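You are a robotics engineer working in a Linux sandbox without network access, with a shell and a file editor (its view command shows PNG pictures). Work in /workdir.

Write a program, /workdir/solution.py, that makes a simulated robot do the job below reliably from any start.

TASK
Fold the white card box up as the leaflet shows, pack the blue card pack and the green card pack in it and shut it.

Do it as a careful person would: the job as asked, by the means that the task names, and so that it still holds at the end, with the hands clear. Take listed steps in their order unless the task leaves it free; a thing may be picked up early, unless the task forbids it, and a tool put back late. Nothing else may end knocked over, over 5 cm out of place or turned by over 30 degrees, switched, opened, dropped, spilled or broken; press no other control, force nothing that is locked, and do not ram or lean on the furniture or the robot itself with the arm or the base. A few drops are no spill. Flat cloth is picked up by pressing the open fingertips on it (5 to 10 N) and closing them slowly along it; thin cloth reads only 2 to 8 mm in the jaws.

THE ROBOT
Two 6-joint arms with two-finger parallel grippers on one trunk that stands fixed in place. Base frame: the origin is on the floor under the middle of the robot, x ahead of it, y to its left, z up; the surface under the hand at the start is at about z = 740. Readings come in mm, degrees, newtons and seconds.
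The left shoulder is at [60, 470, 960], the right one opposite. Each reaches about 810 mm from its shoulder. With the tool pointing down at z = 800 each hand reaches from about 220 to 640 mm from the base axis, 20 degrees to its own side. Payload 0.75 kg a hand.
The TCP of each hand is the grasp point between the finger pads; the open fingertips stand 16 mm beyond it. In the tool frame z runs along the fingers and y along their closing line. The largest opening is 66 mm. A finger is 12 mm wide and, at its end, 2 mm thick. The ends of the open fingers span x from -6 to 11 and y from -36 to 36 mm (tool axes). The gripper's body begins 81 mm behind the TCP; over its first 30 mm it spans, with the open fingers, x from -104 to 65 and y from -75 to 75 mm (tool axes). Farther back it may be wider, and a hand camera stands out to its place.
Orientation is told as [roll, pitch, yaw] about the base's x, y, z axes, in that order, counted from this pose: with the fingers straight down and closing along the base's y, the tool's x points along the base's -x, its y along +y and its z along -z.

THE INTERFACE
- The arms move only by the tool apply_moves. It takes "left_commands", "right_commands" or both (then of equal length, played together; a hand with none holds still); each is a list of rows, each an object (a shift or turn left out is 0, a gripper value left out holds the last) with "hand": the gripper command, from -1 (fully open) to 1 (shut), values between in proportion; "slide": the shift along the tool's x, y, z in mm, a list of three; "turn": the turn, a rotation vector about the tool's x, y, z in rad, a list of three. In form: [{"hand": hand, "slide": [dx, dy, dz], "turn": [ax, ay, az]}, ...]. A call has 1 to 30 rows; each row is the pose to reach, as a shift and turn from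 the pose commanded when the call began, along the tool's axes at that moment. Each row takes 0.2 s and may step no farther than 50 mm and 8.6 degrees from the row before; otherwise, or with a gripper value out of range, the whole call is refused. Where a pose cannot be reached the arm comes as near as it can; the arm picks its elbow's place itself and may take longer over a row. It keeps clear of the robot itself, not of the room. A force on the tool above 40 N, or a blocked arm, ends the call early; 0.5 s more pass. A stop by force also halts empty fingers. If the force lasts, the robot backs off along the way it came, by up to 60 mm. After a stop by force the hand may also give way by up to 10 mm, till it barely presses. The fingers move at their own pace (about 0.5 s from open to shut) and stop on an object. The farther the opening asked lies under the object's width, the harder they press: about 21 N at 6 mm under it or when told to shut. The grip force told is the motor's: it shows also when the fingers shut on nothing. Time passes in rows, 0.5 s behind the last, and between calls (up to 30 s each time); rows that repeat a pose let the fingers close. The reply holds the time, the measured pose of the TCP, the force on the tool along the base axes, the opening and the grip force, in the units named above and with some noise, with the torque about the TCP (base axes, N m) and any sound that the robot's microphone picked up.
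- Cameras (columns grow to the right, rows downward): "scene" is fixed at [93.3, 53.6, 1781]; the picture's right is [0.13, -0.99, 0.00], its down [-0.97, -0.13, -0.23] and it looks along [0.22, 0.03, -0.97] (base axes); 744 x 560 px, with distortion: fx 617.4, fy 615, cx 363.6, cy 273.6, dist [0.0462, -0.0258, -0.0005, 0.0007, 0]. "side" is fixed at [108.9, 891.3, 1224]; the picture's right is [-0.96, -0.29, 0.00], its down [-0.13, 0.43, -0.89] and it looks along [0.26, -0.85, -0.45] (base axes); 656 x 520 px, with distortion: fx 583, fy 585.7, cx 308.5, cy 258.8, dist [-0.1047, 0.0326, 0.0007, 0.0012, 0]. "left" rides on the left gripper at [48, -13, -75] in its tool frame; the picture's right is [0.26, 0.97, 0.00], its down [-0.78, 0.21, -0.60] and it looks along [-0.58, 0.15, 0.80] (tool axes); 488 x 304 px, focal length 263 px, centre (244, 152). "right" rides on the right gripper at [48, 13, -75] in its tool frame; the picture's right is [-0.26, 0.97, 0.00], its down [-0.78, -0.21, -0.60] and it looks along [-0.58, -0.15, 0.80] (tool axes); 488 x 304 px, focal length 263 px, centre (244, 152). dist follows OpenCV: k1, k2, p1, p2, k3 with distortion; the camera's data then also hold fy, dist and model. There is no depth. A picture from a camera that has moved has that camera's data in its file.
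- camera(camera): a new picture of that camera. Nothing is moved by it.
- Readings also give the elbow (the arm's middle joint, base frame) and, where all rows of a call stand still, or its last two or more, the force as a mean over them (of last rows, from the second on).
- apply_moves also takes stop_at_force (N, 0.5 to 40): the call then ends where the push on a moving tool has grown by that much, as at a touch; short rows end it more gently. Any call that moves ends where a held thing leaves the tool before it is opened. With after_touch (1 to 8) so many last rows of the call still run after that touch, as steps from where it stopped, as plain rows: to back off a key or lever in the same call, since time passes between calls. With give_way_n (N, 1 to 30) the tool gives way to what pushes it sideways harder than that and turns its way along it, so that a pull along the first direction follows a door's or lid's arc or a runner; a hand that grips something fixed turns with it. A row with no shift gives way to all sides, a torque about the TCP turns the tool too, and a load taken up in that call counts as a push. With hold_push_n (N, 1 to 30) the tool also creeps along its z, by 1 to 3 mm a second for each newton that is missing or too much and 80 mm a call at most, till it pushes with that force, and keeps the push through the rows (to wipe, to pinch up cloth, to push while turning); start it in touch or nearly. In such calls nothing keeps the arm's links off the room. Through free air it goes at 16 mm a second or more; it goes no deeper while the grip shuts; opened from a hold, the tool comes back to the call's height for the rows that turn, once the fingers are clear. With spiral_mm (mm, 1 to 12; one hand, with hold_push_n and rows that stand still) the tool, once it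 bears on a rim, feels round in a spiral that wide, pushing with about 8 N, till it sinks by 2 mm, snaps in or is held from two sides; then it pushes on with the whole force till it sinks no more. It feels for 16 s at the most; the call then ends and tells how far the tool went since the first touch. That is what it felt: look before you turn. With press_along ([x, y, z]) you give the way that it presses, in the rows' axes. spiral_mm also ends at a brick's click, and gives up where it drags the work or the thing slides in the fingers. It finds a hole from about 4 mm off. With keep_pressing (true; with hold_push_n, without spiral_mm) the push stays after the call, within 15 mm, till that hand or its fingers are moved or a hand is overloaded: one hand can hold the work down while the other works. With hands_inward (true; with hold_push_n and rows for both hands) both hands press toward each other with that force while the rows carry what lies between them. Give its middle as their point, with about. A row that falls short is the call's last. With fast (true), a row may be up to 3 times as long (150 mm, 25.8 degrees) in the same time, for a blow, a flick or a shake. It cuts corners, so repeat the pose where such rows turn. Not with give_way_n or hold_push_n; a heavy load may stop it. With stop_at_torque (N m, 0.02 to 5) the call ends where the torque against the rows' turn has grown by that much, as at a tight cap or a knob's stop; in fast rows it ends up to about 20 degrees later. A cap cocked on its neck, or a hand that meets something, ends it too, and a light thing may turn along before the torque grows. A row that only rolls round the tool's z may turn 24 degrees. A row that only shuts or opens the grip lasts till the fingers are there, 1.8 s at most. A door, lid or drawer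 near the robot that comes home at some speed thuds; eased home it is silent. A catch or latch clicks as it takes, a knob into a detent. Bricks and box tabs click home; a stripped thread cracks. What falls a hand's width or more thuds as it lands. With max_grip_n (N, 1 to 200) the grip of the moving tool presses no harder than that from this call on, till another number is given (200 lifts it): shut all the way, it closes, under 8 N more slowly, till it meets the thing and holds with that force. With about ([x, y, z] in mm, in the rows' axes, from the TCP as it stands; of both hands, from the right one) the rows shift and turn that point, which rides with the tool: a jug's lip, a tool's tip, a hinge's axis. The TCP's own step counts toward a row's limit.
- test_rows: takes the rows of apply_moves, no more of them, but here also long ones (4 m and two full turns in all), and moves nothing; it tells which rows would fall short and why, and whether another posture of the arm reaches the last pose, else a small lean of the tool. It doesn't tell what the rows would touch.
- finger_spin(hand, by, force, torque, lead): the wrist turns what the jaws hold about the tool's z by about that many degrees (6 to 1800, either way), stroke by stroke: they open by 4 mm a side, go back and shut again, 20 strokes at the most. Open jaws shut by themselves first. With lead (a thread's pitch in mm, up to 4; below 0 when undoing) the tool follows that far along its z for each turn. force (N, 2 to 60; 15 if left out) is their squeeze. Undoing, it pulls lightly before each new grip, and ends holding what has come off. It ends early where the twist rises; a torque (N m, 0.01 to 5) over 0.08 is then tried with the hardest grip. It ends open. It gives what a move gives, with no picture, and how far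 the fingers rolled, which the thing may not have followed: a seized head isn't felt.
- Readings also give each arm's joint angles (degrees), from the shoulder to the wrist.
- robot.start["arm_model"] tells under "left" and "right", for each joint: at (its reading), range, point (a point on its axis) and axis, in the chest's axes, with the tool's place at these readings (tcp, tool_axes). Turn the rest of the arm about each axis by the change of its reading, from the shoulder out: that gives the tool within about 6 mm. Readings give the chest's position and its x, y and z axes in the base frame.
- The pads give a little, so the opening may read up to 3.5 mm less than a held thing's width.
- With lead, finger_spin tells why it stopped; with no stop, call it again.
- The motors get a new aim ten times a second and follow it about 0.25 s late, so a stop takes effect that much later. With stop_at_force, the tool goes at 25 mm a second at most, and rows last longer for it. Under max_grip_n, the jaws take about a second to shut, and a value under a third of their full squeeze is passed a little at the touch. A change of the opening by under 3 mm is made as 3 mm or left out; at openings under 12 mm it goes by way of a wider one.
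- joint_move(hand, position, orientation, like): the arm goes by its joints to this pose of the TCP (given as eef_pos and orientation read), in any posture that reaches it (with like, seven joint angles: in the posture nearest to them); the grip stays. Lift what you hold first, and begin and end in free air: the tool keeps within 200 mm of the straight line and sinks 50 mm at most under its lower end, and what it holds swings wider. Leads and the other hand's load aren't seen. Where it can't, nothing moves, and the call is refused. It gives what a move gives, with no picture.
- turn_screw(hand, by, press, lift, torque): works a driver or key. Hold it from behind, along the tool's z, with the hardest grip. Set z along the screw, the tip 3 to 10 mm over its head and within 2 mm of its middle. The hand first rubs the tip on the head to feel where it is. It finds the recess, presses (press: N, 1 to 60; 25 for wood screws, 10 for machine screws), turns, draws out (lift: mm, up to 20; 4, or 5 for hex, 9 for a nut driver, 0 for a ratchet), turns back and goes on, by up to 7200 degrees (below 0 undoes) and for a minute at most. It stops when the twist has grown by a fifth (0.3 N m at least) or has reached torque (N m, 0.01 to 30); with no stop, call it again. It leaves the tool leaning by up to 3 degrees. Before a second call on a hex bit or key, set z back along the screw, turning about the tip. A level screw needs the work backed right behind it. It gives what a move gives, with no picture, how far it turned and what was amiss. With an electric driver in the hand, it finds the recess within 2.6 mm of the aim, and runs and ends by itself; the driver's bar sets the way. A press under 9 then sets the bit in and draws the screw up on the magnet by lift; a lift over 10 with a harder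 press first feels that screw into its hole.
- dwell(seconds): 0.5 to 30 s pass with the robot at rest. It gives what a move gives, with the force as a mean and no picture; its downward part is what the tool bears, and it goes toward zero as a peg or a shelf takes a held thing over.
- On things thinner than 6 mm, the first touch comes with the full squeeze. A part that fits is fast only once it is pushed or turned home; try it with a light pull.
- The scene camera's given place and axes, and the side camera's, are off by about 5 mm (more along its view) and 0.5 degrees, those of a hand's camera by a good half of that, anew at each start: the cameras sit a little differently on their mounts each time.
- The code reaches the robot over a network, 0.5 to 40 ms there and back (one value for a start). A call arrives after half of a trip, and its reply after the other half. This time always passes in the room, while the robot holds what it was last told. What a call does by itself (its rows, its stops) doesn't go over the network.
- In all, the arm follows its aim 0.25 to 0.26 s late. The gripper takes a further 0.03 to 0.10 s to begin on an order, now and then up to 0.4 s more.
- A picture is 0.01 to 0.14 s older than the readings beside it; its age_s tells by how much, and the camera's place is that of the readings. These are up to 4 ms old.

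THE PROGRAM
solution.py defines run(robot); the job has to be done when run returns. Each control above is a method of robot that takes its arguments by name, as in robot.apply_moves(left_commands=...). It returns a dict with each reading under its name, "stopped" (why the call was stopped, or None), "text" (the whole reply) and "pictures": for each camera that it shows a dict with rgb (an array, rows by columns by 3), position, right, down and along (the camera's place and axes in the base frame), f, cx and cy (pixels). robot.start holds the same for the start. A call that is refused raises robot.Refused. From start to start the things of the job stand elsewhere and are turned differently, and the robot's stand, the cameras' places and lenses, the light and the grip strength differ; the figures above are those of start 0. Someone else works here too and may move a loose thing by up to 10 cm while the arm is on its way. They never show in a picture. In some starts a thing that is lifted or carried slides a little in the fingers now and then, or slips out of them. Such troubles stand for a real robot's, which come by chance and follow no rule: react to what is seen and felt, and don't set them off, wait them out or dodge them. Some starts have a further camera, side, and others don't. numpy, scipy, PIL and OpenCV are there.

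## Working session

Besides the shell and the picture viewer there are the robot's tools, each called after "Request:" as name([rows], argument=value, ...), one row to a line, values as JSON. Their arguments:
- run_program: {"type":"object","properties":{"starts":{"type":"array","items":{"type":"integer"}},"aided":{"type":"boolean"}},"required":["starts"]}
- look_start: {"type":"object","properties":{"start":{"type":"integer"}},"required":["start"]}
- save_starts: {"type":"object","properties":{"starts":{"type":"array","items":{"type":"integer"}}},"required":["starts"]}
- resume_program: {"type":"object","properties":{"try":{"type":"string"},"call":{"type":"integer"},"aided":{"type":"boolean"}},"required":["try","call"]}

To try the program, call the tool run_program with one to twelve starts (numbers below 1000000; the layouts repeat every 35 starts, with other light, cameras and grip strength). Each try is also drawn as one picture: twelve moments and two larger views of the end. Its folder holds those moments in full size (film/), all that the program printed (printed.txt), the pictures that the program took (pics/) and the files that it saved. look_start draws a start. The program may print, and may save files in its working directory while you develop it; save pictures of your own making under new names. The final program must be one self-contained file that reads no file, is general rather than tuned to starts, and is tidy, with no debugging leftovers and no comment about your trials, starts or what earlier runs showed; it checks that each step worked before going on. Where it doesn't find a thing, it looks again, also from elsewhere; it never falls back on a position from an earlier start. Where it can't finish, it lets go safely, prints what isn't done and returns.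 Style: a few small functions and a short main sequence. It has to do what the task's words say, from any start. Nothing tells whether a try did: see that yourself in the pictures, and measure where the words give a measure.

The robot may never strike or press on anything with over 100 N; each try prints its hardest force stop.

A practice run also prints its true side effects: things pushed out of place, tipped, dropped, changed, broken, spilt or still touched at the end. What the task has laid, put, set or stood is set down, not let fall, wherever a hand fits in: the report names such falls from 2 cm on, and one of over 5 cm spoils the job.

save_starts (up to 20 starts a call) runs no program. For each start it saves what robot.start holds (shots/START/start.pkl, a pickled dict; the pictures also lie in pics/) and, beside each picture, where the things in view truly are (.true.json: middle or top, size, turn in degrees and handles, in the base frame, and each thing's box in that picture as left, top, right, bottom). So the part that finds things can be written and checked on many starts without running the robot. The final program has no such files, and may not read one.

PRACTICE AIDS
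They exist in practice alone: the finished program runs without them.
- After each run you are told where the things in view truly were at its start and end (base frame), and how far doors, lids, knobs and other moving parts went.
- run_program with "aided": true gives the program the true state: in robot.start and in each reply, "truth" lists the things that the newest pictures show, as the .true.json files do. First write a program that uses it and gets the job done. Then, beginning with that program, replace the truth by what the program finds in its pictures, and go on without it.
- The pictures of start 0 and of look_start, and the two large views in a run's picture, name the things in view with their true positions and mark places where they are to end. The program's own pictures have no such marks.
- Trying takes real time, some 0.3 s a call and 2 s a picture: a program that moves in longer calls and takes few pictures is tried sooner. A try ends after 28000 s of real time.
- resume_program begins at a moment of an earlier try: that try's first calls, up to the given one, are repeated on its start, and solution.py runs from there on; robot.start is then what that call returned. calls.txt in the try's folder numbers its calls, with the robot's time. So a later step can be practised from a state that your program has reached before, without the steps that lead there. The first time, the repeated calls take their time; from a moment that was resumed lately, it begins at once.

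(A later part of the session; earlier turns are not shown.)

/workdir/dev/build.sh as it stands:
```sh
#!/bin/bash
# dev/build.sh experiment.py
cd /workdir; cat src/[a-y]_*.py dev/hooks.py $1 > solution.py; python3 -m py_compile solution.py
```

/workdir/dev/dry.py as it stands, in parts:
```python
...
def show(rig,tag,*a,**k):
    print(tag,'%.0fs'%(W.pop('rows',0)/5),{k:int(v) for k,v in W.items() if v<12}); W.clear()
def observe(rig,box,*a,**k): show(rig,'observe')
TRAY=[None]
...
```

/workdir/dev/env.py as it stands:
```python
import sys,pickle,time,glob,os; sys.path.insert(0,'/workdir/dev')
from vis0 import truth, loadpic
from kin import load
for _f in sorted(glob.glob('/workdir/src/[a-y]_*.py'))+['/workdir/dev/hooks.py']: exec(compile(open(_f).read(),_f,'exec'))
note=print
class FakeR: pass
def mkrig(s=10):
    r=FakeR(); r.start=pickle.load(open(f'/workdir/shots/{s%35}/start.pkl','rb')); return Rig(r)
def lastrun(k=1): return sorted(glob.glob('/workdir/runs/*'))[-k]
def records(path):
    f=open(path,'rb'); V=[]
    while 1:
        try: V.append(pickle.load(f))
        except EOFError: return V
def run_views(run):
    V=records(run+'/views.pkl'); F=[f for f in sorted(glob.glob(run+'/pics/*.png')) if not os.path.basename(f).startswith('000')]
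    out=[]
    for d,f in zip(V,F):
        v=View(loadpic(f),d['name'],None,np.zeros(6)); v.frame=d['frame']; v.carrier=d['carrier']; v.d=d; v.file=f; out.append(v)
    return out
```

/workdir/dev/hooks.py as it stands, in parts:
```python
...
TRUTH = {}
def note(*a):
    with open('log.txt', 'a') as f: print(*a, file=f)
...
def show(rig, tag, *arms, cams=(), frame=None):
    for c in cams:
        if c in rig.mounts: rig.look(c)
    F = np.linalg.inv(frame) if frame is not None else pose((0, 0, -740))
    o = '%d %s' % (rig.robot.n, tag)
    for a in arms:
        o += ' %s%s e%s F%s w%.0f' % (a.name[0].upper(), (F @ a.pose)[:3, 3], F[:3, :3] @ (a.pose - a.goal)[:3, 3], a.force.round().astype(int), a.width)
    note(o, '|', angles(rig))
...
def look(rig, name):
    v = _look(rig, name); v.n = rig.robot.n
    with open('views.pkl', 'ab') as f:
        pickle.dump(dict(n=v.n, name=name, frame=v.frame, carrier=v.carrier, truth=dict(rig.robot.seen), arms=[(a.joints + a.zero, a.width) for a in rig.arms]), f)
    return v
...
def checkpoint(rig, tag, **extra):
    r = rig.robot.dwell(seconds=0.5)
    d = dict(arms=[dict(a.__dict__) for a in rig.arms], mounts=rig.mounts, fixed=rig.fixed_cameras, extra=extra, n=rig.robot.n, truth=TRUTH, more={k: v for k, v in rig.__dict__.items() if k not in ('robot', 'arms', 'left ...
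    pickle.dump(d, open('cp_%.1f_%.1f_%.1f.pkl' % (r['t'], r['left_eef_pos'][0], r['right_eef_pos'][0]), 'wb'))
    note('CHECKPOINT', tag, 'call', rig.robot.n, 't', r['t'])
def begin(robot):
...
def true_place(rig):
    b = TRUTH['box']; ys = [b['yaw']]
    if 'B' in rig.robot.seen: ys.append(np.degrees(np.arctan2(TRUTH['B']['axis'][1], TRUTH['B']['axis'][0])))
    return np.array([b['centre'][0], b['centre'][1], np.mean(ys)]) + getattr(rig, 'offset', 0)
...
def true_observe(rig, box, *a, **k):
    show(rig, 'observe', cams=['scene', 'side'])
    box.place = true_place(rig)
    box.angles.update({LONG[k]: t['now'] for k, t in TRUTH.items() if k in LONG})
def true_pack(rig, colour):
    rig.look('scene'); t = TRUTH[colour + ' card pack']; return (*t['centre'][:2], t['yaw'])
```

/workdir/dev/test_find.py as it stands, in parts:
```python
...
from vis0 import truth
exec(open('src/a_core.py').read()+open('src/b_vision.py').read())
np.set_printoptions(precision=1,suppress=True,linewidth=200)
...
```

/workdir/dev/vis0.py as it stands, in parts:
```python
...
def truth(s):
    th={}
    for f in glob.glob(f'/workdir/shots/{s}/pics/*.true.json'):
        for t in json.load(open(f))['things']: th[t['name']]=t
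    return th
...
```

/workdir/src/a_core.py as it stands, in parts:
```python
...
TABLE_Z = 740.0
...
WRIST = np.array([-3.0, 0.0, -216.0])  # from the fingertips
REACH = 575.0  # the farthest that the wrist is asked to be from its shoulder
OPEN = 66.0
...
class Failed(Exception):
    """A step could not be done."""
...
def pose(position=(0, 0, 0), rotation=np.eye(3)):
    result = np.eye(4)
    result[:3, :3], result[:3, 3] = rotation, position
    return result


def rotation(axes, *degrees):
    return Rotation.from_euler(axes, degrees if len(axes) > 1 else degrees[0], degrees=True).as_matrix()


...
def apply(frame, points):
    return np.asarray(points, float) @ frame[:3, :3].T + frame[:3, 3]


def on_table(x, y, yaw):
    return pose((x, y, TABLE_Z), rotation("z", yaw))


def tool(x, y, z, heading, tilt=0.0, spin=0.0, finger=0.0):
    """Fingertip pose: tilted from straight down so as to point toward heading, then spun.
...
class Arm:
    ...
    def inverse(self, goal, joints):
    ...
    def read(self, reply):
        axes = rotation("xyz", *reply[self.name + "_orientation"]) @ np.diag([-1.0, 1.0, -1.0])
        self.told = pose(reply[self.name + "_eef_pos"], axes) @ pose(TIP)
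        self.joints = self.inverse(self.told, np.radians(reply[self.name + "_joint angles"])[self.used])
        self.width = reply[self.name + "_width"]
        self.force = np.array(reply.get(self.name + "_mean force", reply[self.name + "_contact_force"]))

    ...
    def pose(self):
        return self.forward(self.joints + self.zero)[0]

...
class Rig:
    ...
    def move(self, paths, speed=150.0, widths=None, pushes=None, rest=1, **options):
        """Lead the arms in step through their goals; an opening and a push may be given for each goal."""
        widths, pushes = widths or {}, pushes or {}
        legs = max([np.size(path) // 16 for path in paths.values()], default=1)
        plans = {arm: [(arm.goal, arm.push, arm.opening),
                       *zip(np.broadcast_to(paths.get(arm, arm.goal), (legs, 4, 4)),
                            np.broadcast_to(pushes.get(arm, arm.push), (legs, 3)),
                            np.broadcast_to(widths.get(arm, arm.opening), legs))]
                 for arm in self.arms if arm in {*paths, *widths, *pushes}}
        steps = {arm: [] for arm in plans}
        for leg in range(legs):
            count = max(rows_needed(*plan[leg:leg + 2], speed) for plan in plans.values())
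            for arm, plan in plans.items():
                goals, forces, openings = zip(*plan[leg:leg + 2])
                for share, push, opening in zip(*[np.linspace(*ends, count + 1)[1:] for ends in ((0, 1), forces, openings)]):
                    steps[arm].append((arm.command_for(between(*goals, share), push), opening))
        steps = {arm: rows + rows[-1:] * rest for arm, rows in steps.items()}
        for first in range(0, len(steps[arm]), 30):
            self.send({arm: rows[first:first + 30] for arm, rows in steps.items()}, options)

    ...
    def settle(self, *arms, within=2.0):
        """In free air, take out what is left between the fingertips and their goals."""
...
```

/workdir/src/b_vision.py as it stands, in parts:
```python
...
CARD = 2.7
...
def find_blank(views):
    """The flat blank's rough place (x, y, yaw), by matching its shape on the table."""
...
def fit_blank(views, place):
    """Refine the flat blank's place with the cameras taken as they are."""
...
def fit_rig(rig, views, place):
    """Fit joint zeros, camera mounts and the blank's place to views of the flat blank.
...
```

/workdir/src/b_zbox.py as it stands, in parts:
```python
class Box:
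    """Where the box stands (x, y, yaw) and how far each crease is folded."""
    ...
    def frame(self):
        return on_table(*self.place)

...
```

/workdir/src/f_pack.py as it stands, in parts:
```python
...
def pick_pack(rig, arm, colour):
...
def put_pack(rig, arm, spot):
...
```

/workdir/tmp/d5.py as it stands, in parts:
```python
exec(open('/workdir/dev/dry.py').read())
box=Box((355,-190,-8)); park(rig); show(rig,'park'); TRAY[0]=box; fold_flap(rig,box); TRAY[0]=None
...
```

```bash
cd /workdir && mkdir -p old && cp -r src old/src_a && python3 - <<'E'
s=open('src/a_core.py').read()
s=s.replace('''        steps = {arm: [] for arm in plans}
''','''        steps = {arm: [] for arm in plans}
        for arm in plans:
            arm.goal_joints = arm.inverse(arm.goal, arm.joints + arm.zero)
''')
open('src/a_core.py','w').write(s)
E
cat > src/c_setup.py <<'E'


# ---------------------------------------------------------------- moving about

def shifted(goal, x=0.0, y=0.0, z=0.0):
    return pose((x, y, z)) @ goal


def lowered(goal, z, opening=OPEN):
    """The goal at that height at which the fingertips' lowest corner is z above the table."""
    return shifted(goal, z=TABLE_Z + z + 4.9 * abs(goal[2, 0]) + opening / 2 * abs(goal[2, 1]) - goal[2, 3])


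def raised(goal, height):
    return shifted(goal, z=max(0, TABLE_Z + height - goal[2, 3]))


def facing(arm):
    """The heading from this arm's side toward the other."""
    return -90 if arm.name == "left" else 90


def lift_off(rig, *arms, height=85):
    rig.move({arm: [arm.goal, raised(arm.goal, height)] for arm in arms}, 120, pushes={arm: (0, 0, 0) for arm in arms})


def travel(rig, goals, height=85, widths=None):
    """Go to the goals over the top of the box."""
    for arm in goals:
        arm.trim = np.zeros(6)
    rig.move({arm: [raised(arm.goal, height), raised(goal, height), goal] for arm, goal in goals.items()}, widths=widths)


def park(rig, *arms):
    goals = {rig.left: tool(380, 520, 930, -60), rig.right: tool(380, -470, 930, 60)}
    arms = arms or rig.arms
    rig.move({arm: [arm.goal, raised(arm.goal, 90), goals[arm]] for arm in arms}, 180, pushes={arm: (0, 0, 0) for arm in arms})


def calibrate(rig, place):
    """Look at the flat blank from many postures and fit the arms and cameras to what is seen."""
    postures = [(0, 150, 110, 60, 20, 20), (20, 100, 90, 80, 5, -60), (0, 130, 130, 85, -15, 0),
                (10, 110, 80, 70, 25, 80), (-10, 190, 70, 90, 35, 0), (0, 60, 120, 60, 10, 130)]
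    views = [rig.look(name) for name in rig.fixed_cameras]
    for arm, side in ((rig.left, -1), (rig.right, 1)):
        for x, y, z, heading, tilt, spin in postures:
            goal = tool(340 + x, place[1] / 2 - side * y, TABLE_Z + z, side * heading, tilt, side * spin)
            rig.move({arm: goal}, 200, widths={arm: OPEN}, rest=3)
            views.append(rig.look(arm.name))
        park(rig, arm)
    place, agreement = fit_rig(rig, views, place)
    note("calibrated", place, agreement, np.degrees(rig.left.zero), np.degrees(rig.right.zero))
    return place
E
cat > src/d_fold.py <<'E'


# ---------------------------------------------------------------- folding

HOME = (358, -10, 0)


def aim(arm, frame, x, y, tilt):
    """A fingertip pose on the card, tilted toward the arm's side by at least this much and enough to reach."""
    while np.linalg.norm(apply(frame @ tool(x, y, 0, facing(arm), tilt), WRIST) - arm.points[1]) > REACH and tilt < 42:
        tilt += 2
    return lowered(frame @ tool(x, y, 0, facing(arm), tilt), CARD)


def press_down(rig, goals, force, opening=OPEN):
    """Set the fingertips on the card and bear down on it."""
    travel(rig, {arm: shifted(goal, z=12) for arm, goal in goals.items()}, widths={arm: opening for arm in goals})
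    rig.move({arm: [goal, goal] for arm, goal in goals.items()}, 30,
             pushes={arm: [(0, 0, -2), (0, 0, -force)] for arm in goals})


def hold(rig, box, arm, x, y, tilt=30, opening=OPEN):
    press_down(rig, {arm: aim(arm, box.frame, x, y, tilt)}, 18, opening)


def slide_box(rig, box, place):
    """Slide the box to a place on the table, with both hands bearing on it."""
    ends = {rig.left: 105, rig.right: -150}
    for _ in range(3):
        if (np.abs(box.place - place) < (6, 15, 3)).all():
            return
        spots = {arm: min((-25, 0, 25), key=lambda x: abs(apply(box.frame, (x, y, 0))[0] - 360)) for arm, y in ends.items()}
        press_down(rig, {arm: aim(arm, box.frame, spots[arm], y, 5) for arm, y in ends.items()}, 14)
        carries = [on_table(*stop) @ np.linalg.inv(box.frame) for stop in np.linspace(box.place, place, 6)]
        ways = {arm: (carries[-1] @ arm.goal - arm.goal)[:2, 3] for arm in rig.arms}
        rig.move({arm: [carry @ arm.goal for carry in carries] for arm in rig.arms}, 50, rest=2,
                 pushes={arm: (*(6.5 * way / (np.linalg.norm(way) + 2)), -14) for arm, way in ways.items()})
        observe(rig, box)


class Crease:
    """A crease that lies on the table, with the hand that works on the panel beyond it."""

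    def __init__(self, box, arm, x, y, outward, width, heading, tilt):
        self.arm, self.width = arm, width
        self.frame = box.frame @ pose((x, y, CARD / 2), rotation("z", outward))
        self.posture = pose(rotation=rotation("y", 7)) @ tool(0, 0, 0, heading - outward, tilt)

    def hand(self, radius, angle):
        """The pose that puts the lowest corner of the outer fingertip on this place round the crease."""
        goal = self.frame @ pose(rotation("y", -angle) @ (radius, 0, 0)) @ self.posture
        return shifted(goal @ pose((0, -np.sign(self.posture[0, 1]) * OPEN / 2, 0)), z=4.9 * abs(goal[2, 0]))

    def force(self, angle, inward, onward):
        """A push toward the crease and onward round it."""
        return self.frame[:3, :3] @ rotation("y", -angle) @ (-inward, 0, onward)


def pry_up(rig, crease, holder, thrust=14, top=52):
    """Raise a flat panel: thrust a fingertip against its edge, and carry the edge up by friction."""
    arm, weight = crease.arm, holder.push
    beside, against = [lowered(crease.hand(crease.width + gap, 0), -2) for gap in (7, 0)]
    travel(rig, {arm: shifted(beside, z=14)}, widths={arm: OPEN})
    rig.settle(arm, within=3)
    rig.move({arm: [beside, against]}, 25, pushes={arm: [(0, 0, -4), crease.force(0, 6, -4)]})
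    show(rig, 'beside', arm, holder, frame=crease.frame)
    for angles in ([0], [7, 14, 21], np.linspace(30, top, 3)):
        forces = np.array([crease.force(a, thrust * (1 - a / 250), np.interp(a, (0, 7, 21, 60), (-3, 1.5, 4, 3))) for a in angles])
        rig.move({arm: [shifted(crease.hand(crease.width, a), z=-1.5) for a in angles]}, 15, rest=2,
                 pushes={arm: forces, holder: weight - forces * (0.8, 0.8, 0)})
        show(rig, 'pry %d' % angles[-1], arm, frame=crease.frame)
        if np.linalg.norm((arm.pose - arm.goal)[:3, 3]) > 13:
            raise Failed("the fingertip slipped off an edge")
    rig.robot.dwell(seconds=4)
    rig.move({arm: [arm.goal, shifted(arm.goal, z=25)]}, 60, pushes={arm: (0, 0, 0), holder: weight})
    show(rig, 'pried')


def fold_over(rig, crease, holder, top):
    """Push a raised panel over to this angle, and keep it there while the crease sets."""
    arm, weight, radius = crease.arm, holder.push, crease.width - 14
    travel(rig, {arm: crease.hand(crease.width + 4, 7)}, widths={arm: OPEN})
    for angles in ([35, 55, 75], np.linspace(95, top, 4)):
        forces = np.array([crease.force(a, 0, a / 27) for a in angles])
        rig.move({arm: [crease.hand(radius - 8 * (a < 90), a) for a in angles]}, 30, rest=2,
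                 pushes={arm: forces, holder: weight - forces * (0.8, 0.8, 0)})
    rig.robot.dwell(seconds=10)
    show(rig, 'held', arm, frame=crease.frame)
    rig.move({arm: [crease.hand(radius, a) for a in np.linspace(top, 70, 4)]}, 50, pushes={arm: (0, 0, 0), holder: weight})
    lift_off(rig, arm)


def raise_side(rig, box, side):
    left, right = rig.arms

    def crease(y):
        return Crease(box, right, 86.4 * side, y, 90 - 90 * side, 58, 90, 28)

    slide_box(rig, box, (318, -10, 0) if side > 0 else (352, -10, 25))
    hold(rig, box, left, -30 * side, -30, opening=40)
    pry_up(rig, crease(-60), left)
    lift_off(rig, left)
    hold(rig, box, left, -30 * side, 55, opening=40)
    fold_over(rig, crease(-45), left, 141)


def fold_ear(rig, box, side, end, top=155):
    """Sweep an ear round with a fingertip low down, where it does not bend the side wall."""
    arm = rig.left if end > 0 else rig.right
    flip = np.array([side, end, 1])

    def hand(angle, opening):
        spot = flip * ((86.4, 70.6, 13) + rotation("z", angle) @ (2 + 4 * np.sin(np.radians(angle)), 46, 0))
        lean = rotation("y", -side * np.interp(angle, (85, 145), (0, 24)))
        return box.frame @ pose(spot, lean) @ tool(0, 0, 0, facing(arm), 26, finger=side * end * opening / 2)

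    def sweep(*angles, effort=1 / 28):
        openings = np.interp(angles, (0, 30, 85, 110), (50, 30, 30, 0))
        pushes = [box.frame[:3, :3] @ (flip * (rotation("z", angle) @ (-effort * angle, 0, 0))) for angle in angles]
        rig.move({arm: list(map(hand, angles, openings))}, 45, widths={arm: openings}, pushes={arm: pushes})

    travel(rig, {arm: hand(-35, 50)}, widths={arm: 50})
    sweep(0, 30, 60, 85)
    sweep(110, 135, top)
    show(rig, 'ear', arm, frame=box.frame)
    sweep(130, 110, effort=1 / 70)
    rig.robot.dwell(seconds=7)
    rig.move({arm: hand(70, 0)}, pushes={arm: (0, 0, 0)})
    lift_off(rig, arm)


def fold_ears(rig, box, end):
    if end > 0:
        hold(rig, box, rig.right, 0, -55, 38)
    else:
        hold(rig, box, rig.left, 0, 50, 38, 0)
    for side in (1, -1):
        fold_ear(rig, box, side, end)


def pry_front(rig, box):
    hold(rig, box, rig.left, 0, 40, 38)
    pry_up(rig, Crease(box, rig.right, 0, -135.5, -90, 58.8, 0, -22), rig.left)


def hold_sides_up(rig, box):
    """Lay the left fingers across the back ears and draw them together: the sides stand upright and the box is held."""
    left = rig.left
    over, resting, drawn, eased = [box.frame @ tool(0, 27, z, -90, 62) for z in (70, 54, 41, 43)]
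    travel(rig, {left: over}, widths={left: OPEN})
    rig.settle(left)
    rig.move({left: resting}, 20, pushes={left: (0, 0, -7)}, rest=2)
    rig.move({left: drawn}, 4, widths={left: 29}, rest=2)
    show(rig, 'drawn', left, frame=box.frame)
    rig.move({left: eased}, widths={left: left.width + 5}, rest=2)
    rig.move({}, pushes={left: (0, 0, -14)}, rest=2)
    show(rig, 'pressed', left, frame=box.frame)


def on_inner_wall(box, front, bend, radius, lean, opening):
    """The pose with the leading fingertip on the inner wall, for these angles of the front wall and the roll."""
    spot = rotation("x", -bend / 2) @ (0, -6.8, 0) + rotation("x", -bend) @ (0, -radius, 0)
    spot = rotation("x", -front) @ (spot - (0, 58, 0)) + (50, -74.1, CARD / 2)
    return box.frame @ pose(spot, rotation("x", lean)) @ tool(0, 0, 0, 0, finger=opening / 2)


def roll_front(rig, box):
    right = rig.right
    hold_sides_up(rig, box)
    travel(rig, {right: on_inner_wall(box, 0, 6, 62, 25, 0)}, widths={right: 0})
    for way in ([(0, 35, 38, 35, 0), (0, 65, 28, 35, 0)], [(25, 62, 28, 35, 15), (50, 60, 30, 28, 45), (70, 60, 32, 22, 62)],
                [(84, 62, 35, 18, 62), (85, 75, 38, 14, 62), (85, 90, 41, 10, 62)],
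                [(86, 110, 42, 8, 60), (87, 130, 42, 5, 52), (88, 150, 42, 3, 40)], [(90, 168, 42, 2, 22)]):
        rig.move({right: [on_inner_wall(box, *stop) for stop in way]}, 30, widths={right: [stop[-1] for stop in way]}, rest=2)
        show(rig, 'roll', right, frame=box.frame)
    rig.move({right: box.frame @ tool(50, -70.7, 22, 0)}, 10, widths={right: 0}, rest=3)
    show(rig, 'pinch', right, frame=box.frame)
    press_tabs(rig, box)


def press_tabs(rig, box):
    left, right = rig.arms
    rig.move({}, pushes={right: (0, 0, -5)}, rest=5)
    rig.move({left: [left.goal, shifted(left.goal, z=55)]}, pushes={left: (0, 0, 0)})
    over, on = [box.frame @ tool(-56, -80, z, -74, 56, 45) for z in (82, 65)]
    travel(rig, {left: over}, 100, {left: 0})
    rig.move({right: shifted(right.goal, z=-6)}, 5, pushes={right: (0, 0, -14)}, rest=3)
    show(rig, 'slid', right, frame=box.frame)
    for force in (10, 20, 28):
        rig.move({left: on}, 25, pushes={left: (0, 0, -force)}, rest=8)
        show(rig, 'press', left, right, frame=box.frame)
    rig.robot.dwell(seconds=4)
    rig.move({}, pushes={right: (0, 0, 0)})
    rig.move({}, widths={right: 40}, rest=3)
    lift_off(rig, left)
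    park(rig, left)
E
cat > src/e_lid.py <<'E'


# ---------------------------------------------------------------- the lid

def take_tray(rig, box):
    """Pinch the front wall. Gives the hand's pose in the box's frame."""
    grip = tool(0, -70.7, 35, 0, -10)
    travel(rig, {rig.right: box.frame @ grip}, widths={rig.right: 40})
    rig.move({}, widths={rig.right: 0}, rest=3)
    return grip


def carry_tray(rig, box, place):
    """Take the tray by its front wall and slide it to a place."""
    if (np.abs(box.place - place) > (6, 15, 3)).any():
        grip = take_tray(rig, box)
        rig.move({rig.right: [on_table(*stop) @ grip for stop in np.linspace(box.place, place, 4)]}, 70, rest=2)
        rig.settle(rig.right, within=3)
        rig.move({}, widths={rig.right: 40}, rest=2)
        observe(rig, box)


def get_under(rig, box, y):
    """Tip the tray by its front wall, and let the lid come down on the left fingers."""
    left, right = rig.arms
    grip = take_tray(rig, box)
    travel(rig, {left: box.frame @ tool(0, 335, 12, -90, 52)}, widths={left: 50})
    rig.move({right: box.frame @ pose((0, -75, 0), rotation("x", 20)) @ shifted(grip, y=75)}, 20, rest=2)
    rig.move({left: box.frame @ tool(0, y, 10, -90, 52)}, 60)
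    rig.move({right: box.frame @ grip}, 20, rest=2)
    show(rig, 'under', left, frame=box.frame)
    rig.move({}, widths={right: 40}, rest=2)


def on_lid(box, arm, tilt, back, lid, radius, flap=None):
    """Fingertips on the outside of the lid, or else of its flap, for these angles of the creases."""
    spot = np.array([0, radius, -5])
    if flap is not None:
        spot = (0, 138, 0) + rotation("x", flap) @ (0, radius, -3)
    spot = rotation("x", back) @ ((0, 58, 0) + rotation("x", lid) @ spot)
    return box.frame @ tool(*(spot + (0, 74.1, CARD / 2)), facing(arm), tilt)


def raise_back(rig, box, lid):
    """Push the back wall upright and the lid on to this angle, while the right hand holds the tray by its rim."""
    left, right = rig.arms
    get_under(rig, box, 240)
    over, on = [box.frame @ tool(0, -69, z, 90, 50) for z in (80, 65)]
    travel(rig, {right: over}, widths={right: 50})
    rig.settle(right)
    rig.move({right: on}, 25, pushes={right: (0, 3, -20)})
    show(rig, 'rim held', right, frame=box.frame)
    way = [(60, 25, 10), (60, 50, 12), (60, 75, 10), (55, 90, 12), (50, 90, lid)]
    rig.move({left: [on_lid(box, left, *stop, 108) for stop in way]}, 70, rest=2)
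    show(rig, 'over', left, frame=box.frame)


def fold_back(rig, box):
    """Fold the back wall up, then lay the lid open on the table, where its wings can be folded."""
    left = rig.left
    raise_back(rig, box, 12)
    rig.move({left: [box.frame @ tool(0, y, z, -90, 55) for y, z in ((200, 140), (340, 100), (340, 260), (170, 260))]}, 200)
    show(rig, 'let go', left, frame=box.frame)
    way = [box.frame @ tool(*rotation("x", back) @ (0, 100, 6) + (0, 74, 0), -90, 30 - back / 2) for back in (70, 50, 25, 0)]
    rig.move({left: way}, 80)
    rig.move({}, pushes={left: (0, 0, -8)})
    rig.robot.dwell(seconds=12)
    show(rig, 'laid', left, frame=box.frame)


def fold_wing(rig, box, side):
    left, right = rig.arms
    carry_tray(rig, box, (338, -190, 0) if side > 0 else (360, -190, -7))
    crease = Crease(box, left, 82 * side, 230, 90 - 90 * side, 49, -90, 30)
    hold(rig, box, right, -35 * side, 200, 26, 30)
    pry_up(rig, crease, right)
    lift_off(rig, right)
    hold(rig, box, right, -35 * side, 158, 16, 30)
    fold_over(rig, crease, right, 147)
    lift_off(rig, right)


def fold_flap(rig, box):
    left, right = rig.arms
    get_under(rig, box, 305)
    hold(rig, box, right, 0, 150, 16, 60)
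    show(rig, 'held', left, frame=box.frame)
    rig.move({left: [on_lid(box, left, 58, 0, 0, 38, flap) for flap in (35, 60, 85, 115)]}, 30, pushes={left: (0, -4, 0)})
    rig.robot.dwell(seconds=8)
    show(rig, 'flap', left, frame=box.frame)
    rig.move({left: on_lid(box, left, 55, 0, 0, 45, 35)}, pushes={left: (0, 0, 0)})


def shut_lid(rig, box):
    left, right = rig.arms
    raise_back(rig, box, 45)
    rig.robot.dwell(seconds=6)
    checkpoint(rig, 'lid over', place=box.place)
    tuck_flap(rig, box)


def tuck_flap(rig, box):
    left, right = rig.arms
    rig.move({right: [right.goal, shifted(right.goal, y=-45, z=20), on_lid(box, right, 50, 90, 45, 50, 15)]}, 60, pushes={right: (0, 0, 0)})
    show(rig, 'right up', right, frame=box.frame)
    rig.move({left: on_lid(box, left, 50, 90, 56, 110)}, 40)
    rig.move({right: [on_lid(box, right, 50, 90, 54, 28, flap) for flap in (40, 70)]}, 30, rest=2)
    show(rig, 'on flap', right, frame=box.frame)
    rig.move({left: [on_lid(box, left, 50, 90, 48, 100)] + [box.frame @ tool(0, y, z, -90, 55) for y, z in ((90, 70), (90, 48), (78, 48))]}, 80, rest=2)
    show(rig, 'backstop', left, frame=box.frame, cams=['side'])
    for lid, flap, push in ((56, 88, 2), (58, 106, 4), (68, 106, 4), (77, 102, 3)):
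        rig.move({right: on_lid(box, right, 55, 90, lid, 28, flap)}, 20, pushes={right: (0, push, 0), left: (0, -push, 0)}, rest=2)
        show(rig, 'tuck', right, left, frame=box.frame)
    rig.move({right: [shifted(right.goal, y=-15, z=5), shifted(right.goal, y=-15, z=50)]}, 50, pushes={right: (0, 0, 0), left: (0, 0, 0)})
    show(rig, 'released', right, frame=box.frame, cams=['side'])
    rig.move({right: [on_lid(box, right, 40, 90, lid, 115) for lid in (62, 80, 91)]}, 30, rest=2)
    show(rig, 'down', right, frame=box.frame)
    rig.move({}, pushes={right: (0, 0, -8)}, rest=4)
    show(rig, 'press', right, frame=box.frame)
    rig.robot.dwell(seconds=8)
E
cat > dev/x7.py <<'E'
observe = true_observe; find_pack = true_pack
def pack_both(rig, box):
    carry_tray(rig, box, HOME)
    for arm, colour, x in ((rig.right, 'blue', 32), (rig.left, 'green', -32)):
        pick_pack(rig, arm, colour); put_pack(rig, arm, box.frame @ tool(x, 8, CARD + 4, facing(arm))); observe(rig, box)
def aside(rig, box):
    pick_pack(rig, rig.right, 'blue'); put_pack(rig, rig.right, tool(420, -440, TABLE_Z + 4, 0))
STEPS = [('aside', aside), ('far', raise_side, 1), ('near', raise_side, -1), ('home', slide_box, HOME), ('back ears', fold_ears, 1), ('front ears', fold_ears, -1),
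         ('pry front', pry_front), ('roll', roll_front), ('back', fold_back), ('far wing', fold_wing, 1), ('near wing', fold_wing, -1), ('flap', fold_flap), ('pack', pack_both), ('shut', shut_lid)]
def run(robot):
    rig, st = begin(robot); L, R = rig.arms
    if st is None:
        park(rig); views = [rig.look(n) for n in rig.fixed_cameras]
        place = calibrate(rig, fit_blank(views, find_blank(views)))
        rig.offset = place - true_place(rig); rig.offset[2] = 0; note('offset', rig.offset); st = dict(place=place, next=0)
        checkpoint(rig, 'calibrated', **st)
    box = Box(st['place']); box.place = true_place(rig)
    try:
        if 'next' not in st: tuck_flap(rig, box); observe(rig, box)
        for i in range(st.get('next', 99), len(STEPS)):
            STEPS[i][1](rig, box, *STEPS[i][2:]); observe(rig, box)
            checkpoint(rig, STEPS[i][0], place=box.place, next=i + 1)
        rig.robot.dwell(seconds=30); show(rig, 'end')
    except Failed as e:
        note('FAILED', e); show(rig, 'failed', *rig.arms, frame=box.frame, cams=['side', 'scene'])
E
python3 - <<'E'
s=open('/workdir/dev/hooks.py').read()
s=s.replace("    show(rig, 'observe', cams=['scene', 'side'])\n","    park(rig); show(rig, 'observe', cams=['scene', 'side'])\n")
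s=s.replace("t = TRUTH[colour + ' card pack']; return (*t['centre'][:2], t['yaw'])","t = TRUTH[colour + ' card pack']; return (*t['centre'][:2], t['yaw']) + rig.offset")
open('/workdir/dev/hooks.py','w').write(s)
s=open('/workdir/dev/dry.py').read()
s=s.replace("def observe(rig,box,*a,**k): show(rig,'observe')","def observe(rig,box,*a,**k): show(rig,'..'); park(rig); show(rig,'parked')")
s=s.replace("    print(tag,'%.0fs'%(W.pop('rows',0)/5),{k:int(v) for k,v in W.items() if v<12}); W.clear()","    W.pop('rows',0); bad={k:int(v) for k,v in W.items() if v<12}; W.clear()\n    if bad: print('   ',tag,bad)")
open('/workdir/dev/dry.py','w').write(s)
E
cat > tmp/d6.py <<'E'
exec(open('/workdir/dev/dry.py').read())
_o=observe
exec(open('/workdir/dev/x7.py').read())
def observe(rig,box):
    if TARGET: box.place=np.array(TARGET.pop(),float)
    _o(rig,box)
TARGET=[]
def wrap(f):
    def g(rig,box,place): TARGET[:]=[place]; f(rig,box,place); TARGET.clear()
    return g
slide_box=wrap(slide_box); carry_tray=wrap(carry_tray)
rig.robot.last={'left_gripper_force':0,'right_gripper_force':0}; note=lambda *a:None
s=int(sys.argv[1]); T=truth(s)
find_pack=lambda rig,c:(*T[c+' card pack']['centre'][:2],T[c+' card pack']['yaw'])
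box=Box((*T['white card box']['centre'][:2],T['white card box']['yaw'])); park(rig)
for st in STEPS:
    print(st[0]); globals()[st[1].__name__](rig,box,*st[2:]); observe(rig,box)
    if st[0]=='aside': T['blue card pack'].update(centre=(420,-440),yaw=0)
E
python3 tmp/d6.py 10
```

```text
aside
far
near
    held {'Lwrist': 10}
    .. {'Lwrist': 10}
    parked {'Lwrist': 10}
home
back ears
    ear {'Lwrist': 10}
    ear {'Lwrist': 11}
front ears
    ear {'hands': 11, 'Rwrist': 7}
    ear {'Rwrist': 9, 'hands': 11}
pry front
roll
back
far wing
    beside {'Lleaf': 9}
    held {'hands': 10}
    .. {'hands': 11}
near wing
    held {'hands': 10}
    .. {'hands': 11}
flap
pack
    over spot {'Rlimit': 10}
    set {'Rlimit': 9}
    put {'Rlimit': 9}
shut
```

```bash
cd /workdir && dev/build.sh dev/x7.py; nproc; cat > dev/log.sh <<'E'
#!/bin/bash
# log of a run, naming each angle only where it changed
cd /workdir; python3 - "$@" <<'P'
import sys,glob,re
runs=sorted(glob.glob('runs/*')); last=runs[-1][5:8]
pat=sys.argv[1] if len(sys.argv)>1 else ''
keep=sys.argv[2] if len(sys.argv)>2 else '.'
for r in [r for r in runs if (r[5:8]==last and r.endswith('start'+pat if pat else '')) or (pat and r.endswith('/'+pat))]:
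    print('=====',r); seen={}
    def f(m):
        k,v=m[1],int(m[2]); o=seen.get(k,0)
        if abs(v-o)<2: return ''
        seen[k]=v; return m[0]
    def g(m):
        v=[int(x) for x in re.findall(r'-?\d+',m[0])]; o=seen.get('box',[0]*5)
        if max(abs(a-b) for a,b in zip(v,o))<2: return ''
        seen['box']=v; return m[0]
    for l in open(r+'/log.txt'):
        if re.search(keep,l): print(re.sub(r' +',' ',re.sub(r'box\[[^\]]*\] \S+ t\d+',g,re.sub(r' (\w+)=(-?\d+)',f,l.rstrip()))))
P
E
```

```text
2
```

Request:
run_program(starts=[10,0,2], aided=true)

```text
start 10: the program ran to its end; ended at 710 s after 290 calls; force stops 0; side effects: order box lid is still touched; picture: runs/034_start10/film.png
truly, at the start (base frame, mm): white card box middle [325.0, 65.0, 741.0], turned -7.0 degrees; blue card pack middle [506.0, -212.0, 748.0], turned 19.0 degrees; white card box inside top [325.0, 67.0, 743.0], turned -7.0 degrees; green card pack middle [441.0, 472.0, 748.0], turned 21.0 degrees; white card box right lid wing middle [454.0, 256.0, 741.0], turned to 0.0 degrees (shut 90.0, open 0.0); white card box lid flap middle [362.0, 358.0, 741.0], turned to 0.0 degrees (shut 90.0, open 0.0); white card box lid middle [350.0, 265.0, 741.0], turned to -0.0 degrees (shut 90.0, open 0.0); white card box right back ear middle [452.0, 151.0, 741.0], turned to 0.0 degrees (shut 90.0, open 0.0); white card box front wall middle [312.0, -37.0, 741.0], turned to -0.0 degrees (shut 90.0, open 0.0); white card box wall top middle [308.0, -69.0, 741.0], turned to -0.0 degrees (shut 90.0, open 0.0); white card box inner wall middle [305.0, -101.0, 741.0], turned to -0.0 degrees (shut 90.0, open 0.0); white card box left front ear middle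 [198.0, -20.0, 741.0], turned to -0.0 degrees (shut 90.0, open 0.0); white card box back wall middle [338.0, 168.0, 741.0], turned to -0.0 degrees (shut 90.0, open 0.0); white card box left lid wing middle [248.0, 281.0, 741.0], turned to 0.0 degrees (shut 90.0, open 0.0); white card box left side middle [211.0, 80.0, 741.0], turned to -0.0 degrees (shut 90.0, open 0.0); white card box right front ear middle [427.0, -48.0, 741.0], turned to -0.0 degrees (shut 90.0, open 0.0)
truly, at the end (base frame, mm): white card box middle [341.0, -146.0, 742.0], turned 2.0 degrees; blue card pack middle [414.0, -441.0, 748.0], turned 1.0 degrees; white card box inside top [341.0, -144.0, 743.0], turned 2.0 degrees; green card pack middle [441.0, 472.0, 748.0], turned 21.0 degrees; white card box lid middle [335.0, 55.0, 741.0], turned to 0.0 degrees (shut 90.0, open 0.0); white card box right lid wing middle [416.0, 62.0, 763.0], turned to 90.8 degrees (shut 90.0, open 0.0); white card box left lid wing middle [231.0, 55.0, 742.0], turned to 0.1 degrees (shut 90.0, open 0.0); white card box back wall middle [338.0, -42.0, 741.0], turned to 0.0 degrees (shut 90.0, open 0.0); white card box lid flap middle [331.0, 149.0, 742.0], turned to 0.1 degrees (shut 90.0, open 0.0); white card box right back ear middle [401.0, -68.0, 774.0], turned to 81.1 degrees (shut 90.0, open 0.0); white card box left back ear middle [277.0, -76.0, 775.0], turned to 88.2 degrees (shut 90.0, open 0.0); white card box right side middle [432.0, -143.0, 770.0], turned to 81.5 degrees (shut 90.0, open 0.0); white card box left side middle [250.0, -149.0, 770.0], turned to 81.2 degrees (shut 90.0, open 0.0); white card box right front ear middle [407.0, -222.0, 774.0], turned to 75.3 degrees (shut 90.0, open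 0.0); white card box left front ear middle [282.0, -219.0, 775.0], turned to 89.2 degrees (shut 90.0, open 0.0); white card box front wall middle [345.0, -249.0, 742.0], turned to -0.1 degrees (shut 90.0, open 0.0)
truly, parts that move: white card box right lid wing turns from 90 (shut) to 0 (open) degrees: 0 at the start, 0 to 152.2 on the way, 90.8 at the end; white card box lid flap turns from 90 (shut) to 0 (open) degrees: 0 at the start, 0 to 0.1 on the way, 0.1 at the end; white card box lid turns from 90 (shut) to 0 (open) degrees: -0 at the start, -0.2 to 0.1 on the way, 0 at the end; white card box right back ear turns from 90 (shut) to 0 (open) degrees: 0 at the start, -7.4 to 164.4 on the way, 81.1 at the end; white card box front wall turns from 90 (shut) to 0 (open) degrees: -0 at the start, -0.4 to 3.2 on the way, -0.1 at the end; white card box wall top turns from 90 (shut) to 0 (open) degrees: -0 at the start, -0.1 to 149.3 on the way, 71.5 at the end; white card box inner wall turns from 90 (shut) to 0 (open) degrees: -0 at the start, -1.2 to 14.8 on the way, -1.2 at the end; white card box left front ear turns from 90 (shut) to 0 (open) degrees: -0 at the start, -7.8 to 172 on the way, 89.2 at the end

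start 0: the program ran to its end; ended at 420 s after 170 calls; force stops 1, the hardest at 44 N; side effects: order box right back ear is still touched; picture: runs/034_start0/film.png
truly, at the start (base frame, mm): white card box middle [316.0, 9.0, 741.0], turned -10.0 degrees; blue card pack middle [341.0, -277.0, 748.0], turned 79.0 degrees; white card box inside top [316.0, 11.0, 743.0], turned -10.0 degrees; green card pack middle [415.0, 431.0, 748.0], turned -54.0 degrees; white card box wall top middle [293.0, -125.0, 741.0], turned to -0.0 degrees (shut 90.0, open 0.0); white card box front wall middle [298.0, -93.0, 741.0], turned to -0.0 degrees (shut 90.0, open 0.0); white card box inner wall middle [288.0, -156.0, 741.0], turned to -0.0 degrees (shut 90.0, open 0.0); white card box right front ear middle [413.0, -109.0, 741.0], turned to -0.0 degrees (shut 90.0, open 0.0); white card box lid middle [349.0, 208.0, 741.0], turned to -0.0 degrees (shut 90.0, open 0.0); white card box right side middle [430.0, -10.0, 741.0], turned to -0.0 degrees (shut 90.0, open 0.0); white card box back wall middle [333.0, 111.0, 741.0], turned to -0.0 degrees (shut 90.0, open 0.0); white card box left front ear middle [185.0, -70.0, 741.0], turned to -0.0 degrees (shut 90.0, open 0.0); white card box right lid wing middle [452.0, 194.0, 741.0], turned to 0.0 degrees (shut 90.0, open 0.0); white card box lid flap middle [365.0, 300.0, 741.0], turned to 0.0 degrees (shut 90.0, open 0.0); white card box left lid wing middle [247.0, 228.0, 741.0], turned to 0.0 degrees (shut 90.0, open 0.0); white card box right back ear middle [446.0, 89.0, 741.0], turned to 0.0 degrees (shut 90.0, open 0.0)
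truly, at the end (base frame, mm): white card box middle [358.0, -11.0, 741.0], turned 0.0 degrees; blue card pack middle [420.0, -432.0, 748.0], turned 1.0 degrees; white card box inside top [358.0, -10.0, 743.0], turned 0.0 degrees; green card pack middle [415.0, 431.0, 748.0], turned -54.0 degrees; white card box right back ear middle [431.0, 68.0, 780.0], turned to 72.4 degrees (shut 90.0, open 0.0); white card box back wall middle [358.0, 92.0, 742.0], turned to 0.0 degrees (shut 90.0, open 0.0); white card box left back ear middle [296.0, 69.0, 773.0], turned to 69.4 degrees (shut 90.0, open 0.0); white card box right side middle [457.0, -11.0, 768.0], turned to 65.1 degrees (shut 90.0, open 0.0); white card box left side middle [269.0, -12.0, 771.0], turned to 84.3 degrees (shut 90.0, open 0.0); white card box right front ear middle [431.0, -86.0, 780.0], turned to 81.3 degrees (shut 90.0, open 0.0); white card box left front ear middle [298.0, -83.0, 773.0], turned to 89.2 degrees (shut 90.0, open 0.0); white card box front wall middle [359.0, -115.0, 742.0], turned to 0.0 degrees (shut 90.0, open 0.0); white card box lid middle [358.0, 190.0, 742.0], turned to -0.0 degrees (shut 90.0, open 0.0); white card box wall top middle [359.0, -147.0, 742.0], turned to -0.0 degrees (shut 90.0, open 0.0); white card box right lid wing middle [462.0, 194.0, 742.0], turned to 0.1 degrees (shut 90.0, open 0.0); white card box left lid wing middle [254.0, 193.0, 742.0], turned to 0.1 degrees (shut 90.0, open 0.0)
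truly, parts that move: white card box wall top turns from 90 (shut) to 0 (open) degrees: -0 at the start, -0.1 to -0 on the way, -0 at the end; white card box front wall turns from 90 (shut) to 0 (open) degrees: -0 at the start, -0 to -0 on the way, 0 at the end; white card box inner wall turns from 90 (shut) to 0 (open) degrees: -0 at the start, -0 to 0.1 on the way, 0 at the end; white card box right front ear turns from 90 (shut) to 0 (open) degrees: -0 at the start, -5.4 to 159.4 on the way, 81.3 at the end; white card box lid turns from 90 (shut) to 0 (open) degrees: -0 at the start, -0.1 to 0.1 on the way, -0 at the end; white card box right side turns from 90 (shut) to 0 (open) degrees: -0 at the start, -0 to 137.4 on the way, 65.1 at the end; white card box back wall turns from 90 (shut) to 0 (open) degrees: -0 at the start, -0 to 0.1 on the way, 0 at the end; white card box left front ear turns from 90 (shut) to 0 (open) degrees: -0 at the start, -5.9 to 172 on the way, 89.2 at the end

start 2: the program ran to its end; ended at 465 s after 192 calls; force stops 1, the hardest at 40 N; side effects: shop cards on the floor; order box right back ear is still touched; order box left back ear is still touched; picture: runs/034_start2/film.png
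truly, at the start (base frame, mm): white card box middle [323.0, 218.0, 741.0], turned 28.0 degrees; blue card pack middle [406.0, -138.0, 748.0], turned 37.0 degrees; white card box inside top [322.0, 220.0, 743.0], turned 28.0 degrees; green card pack middle [423.0, 516.0, 748.0], turned 63.0 degrees; white card box right lid wing middle [318.0, 448.0, 741.0], turned to 0.0 degrees (shut 90.0, open 0.0); white card box right back ear middle [378.0, 361.0, 741.0], turned to 0.0 degrees (shut 90.0, open 0.0); white card box left front ear middle [268.0, 75.0, 741.0], turned to -0.0 degrees (shut 90.0, open 0.0); white card box inner wall middle [402.0, 70.0, 741.0], turned to -0.0 degrees (shut 90.0, open 0.0); white card box lid middle [228.0, 396.0, 741.0], turned to -0.0 degrees (shut 90.0, open 0.0); white card box wall top middle [387.0, 99.0, 741.0], turned to -0.0 degrees (shut 90.0, open 0.0); white card box back wall middle [274.0, 309.0, 741.0], turned to -0.0 degrees (shut 90.0, open 0.0); white card box front wall middle [372.0, 127.0, 741.0], turned to -0.0 degrees (shut 90.0, open 0.0); white card box right side middle [425.0, 273.0, 741.0], turned to -0.0 degrees (shut 90.0, open 0.0); white card box lid flap middle [184.0, 478.0, 741.0], turned to 0.0 degrees (shut 90.0, open 0.0); white card box left side middle [221.0, 164.0, 741.0], turned to -0.0 degrees (shut 90.0, open 0.0); white card box left lid wing middle [135.0, 350.0, 741.0], turned to 0.0 degrees (shut 90.0, open 0.0)
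truly, at the end (base frame, mm): white card box middle [367.0, -18.0, 741.0], turned 2.0 degrees; white card box inside top [367.0, -16.0, 743.0], turned 2.0 degrees; green card pack middle [423.0, 516.0, 748.0], turned 63.0 degrees; white card box right back ear middle [436.0, 64.0, 779.0], turned to 73.5 degrees (shut 90.0, open 0.0); white card box back wall middle [363.0, 85.0, 742.0], turned to 0.1 degrees (shut 90.0, open 0.0); white card box left back ear middle [303.0, 61.0, 772.0], turned to 69.0 degrees (shut 90.0, open 0.0); white card box right side middle [465.0, -14.0, 768.0], turned to 66.0 degrees (shut 90.0, open 0.0); white card box left side middle [278.0, -21.0, 771.0], turned to 86.0 degrees (shut 90.0, open 0.0); white card box right front ear middle [441.0, -90.0, 780.0], turned to 82.3 degrees (shut 90.0, open 0.0); white card box left front ear middle [310.0, -91.0, 772.0], turned to 89.2 degrees (shut 90.0, open 0.0); white card box front wall middle [371.0, -121.0, 742.0], turned to 0.0 degrees (shut 90.0, open 0.0); white card box lid middle [360.0, 183.0, 742.0], turned to -0.1 degrees (shut 90.0, open 0.0); white card box wall top middle [372.0, -154.0, 742.0], turned to -0.0 degrees (shut 90.0, open 0.0); white card box right lid wing middle [463.0, 190.0, 742.0], turned to 0.1 degrees (shut 90.0, open 0.0); white card box left lid wing middle [256.0, 183.0, 742.0], turned to 0.1 degrees (shut 90.0, open 0.0); white card box inner wall middle [373.0, -185.0, 742.0], turned to 0.0 degrees (shut 90.0, open 0.0)
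truly, parts that move: white card box right lid wing turns from 90 (shut) to 0 (open) degrees: 0 at the start, 0 to 0.1 on the way, 0.1 at the end; white card box right back ear turns from 90 (shut) to 0 (open) degrees: 0 at the start, -7 to 165.7 on the way, 73.5 at the end; white card box left front ear turns from 90 (shut) to 0 (open) degrees: -0 at the start, -11.2 to 172 on the way, 89.2 at the end; white card box inner wall turns from 90 (shut) to 0 (open) degrees: -0 at the start, -0 to 0.1 on the way, 0 at the end; white card box lid turns from 90 (shut) to 0 (open) degrees: -0 at the start, -0.1 to 0.1 on the way, -0.1 at the end; white card box wall top turns from 90 (shut) to 0 (open) degrees: -0 at the start, -0.1 to -0 on the way, -0 at the end; white card box back wall turns from 90 (shut) to 0 (open) degrees: -0 at the start, -0 to 0.1 on the way, 0.1 at the end; white card box front wall turns from 90 (shut) to 0 (open) degrees: -0 at the start, -0 to -0 on the way, 0 at the end
```

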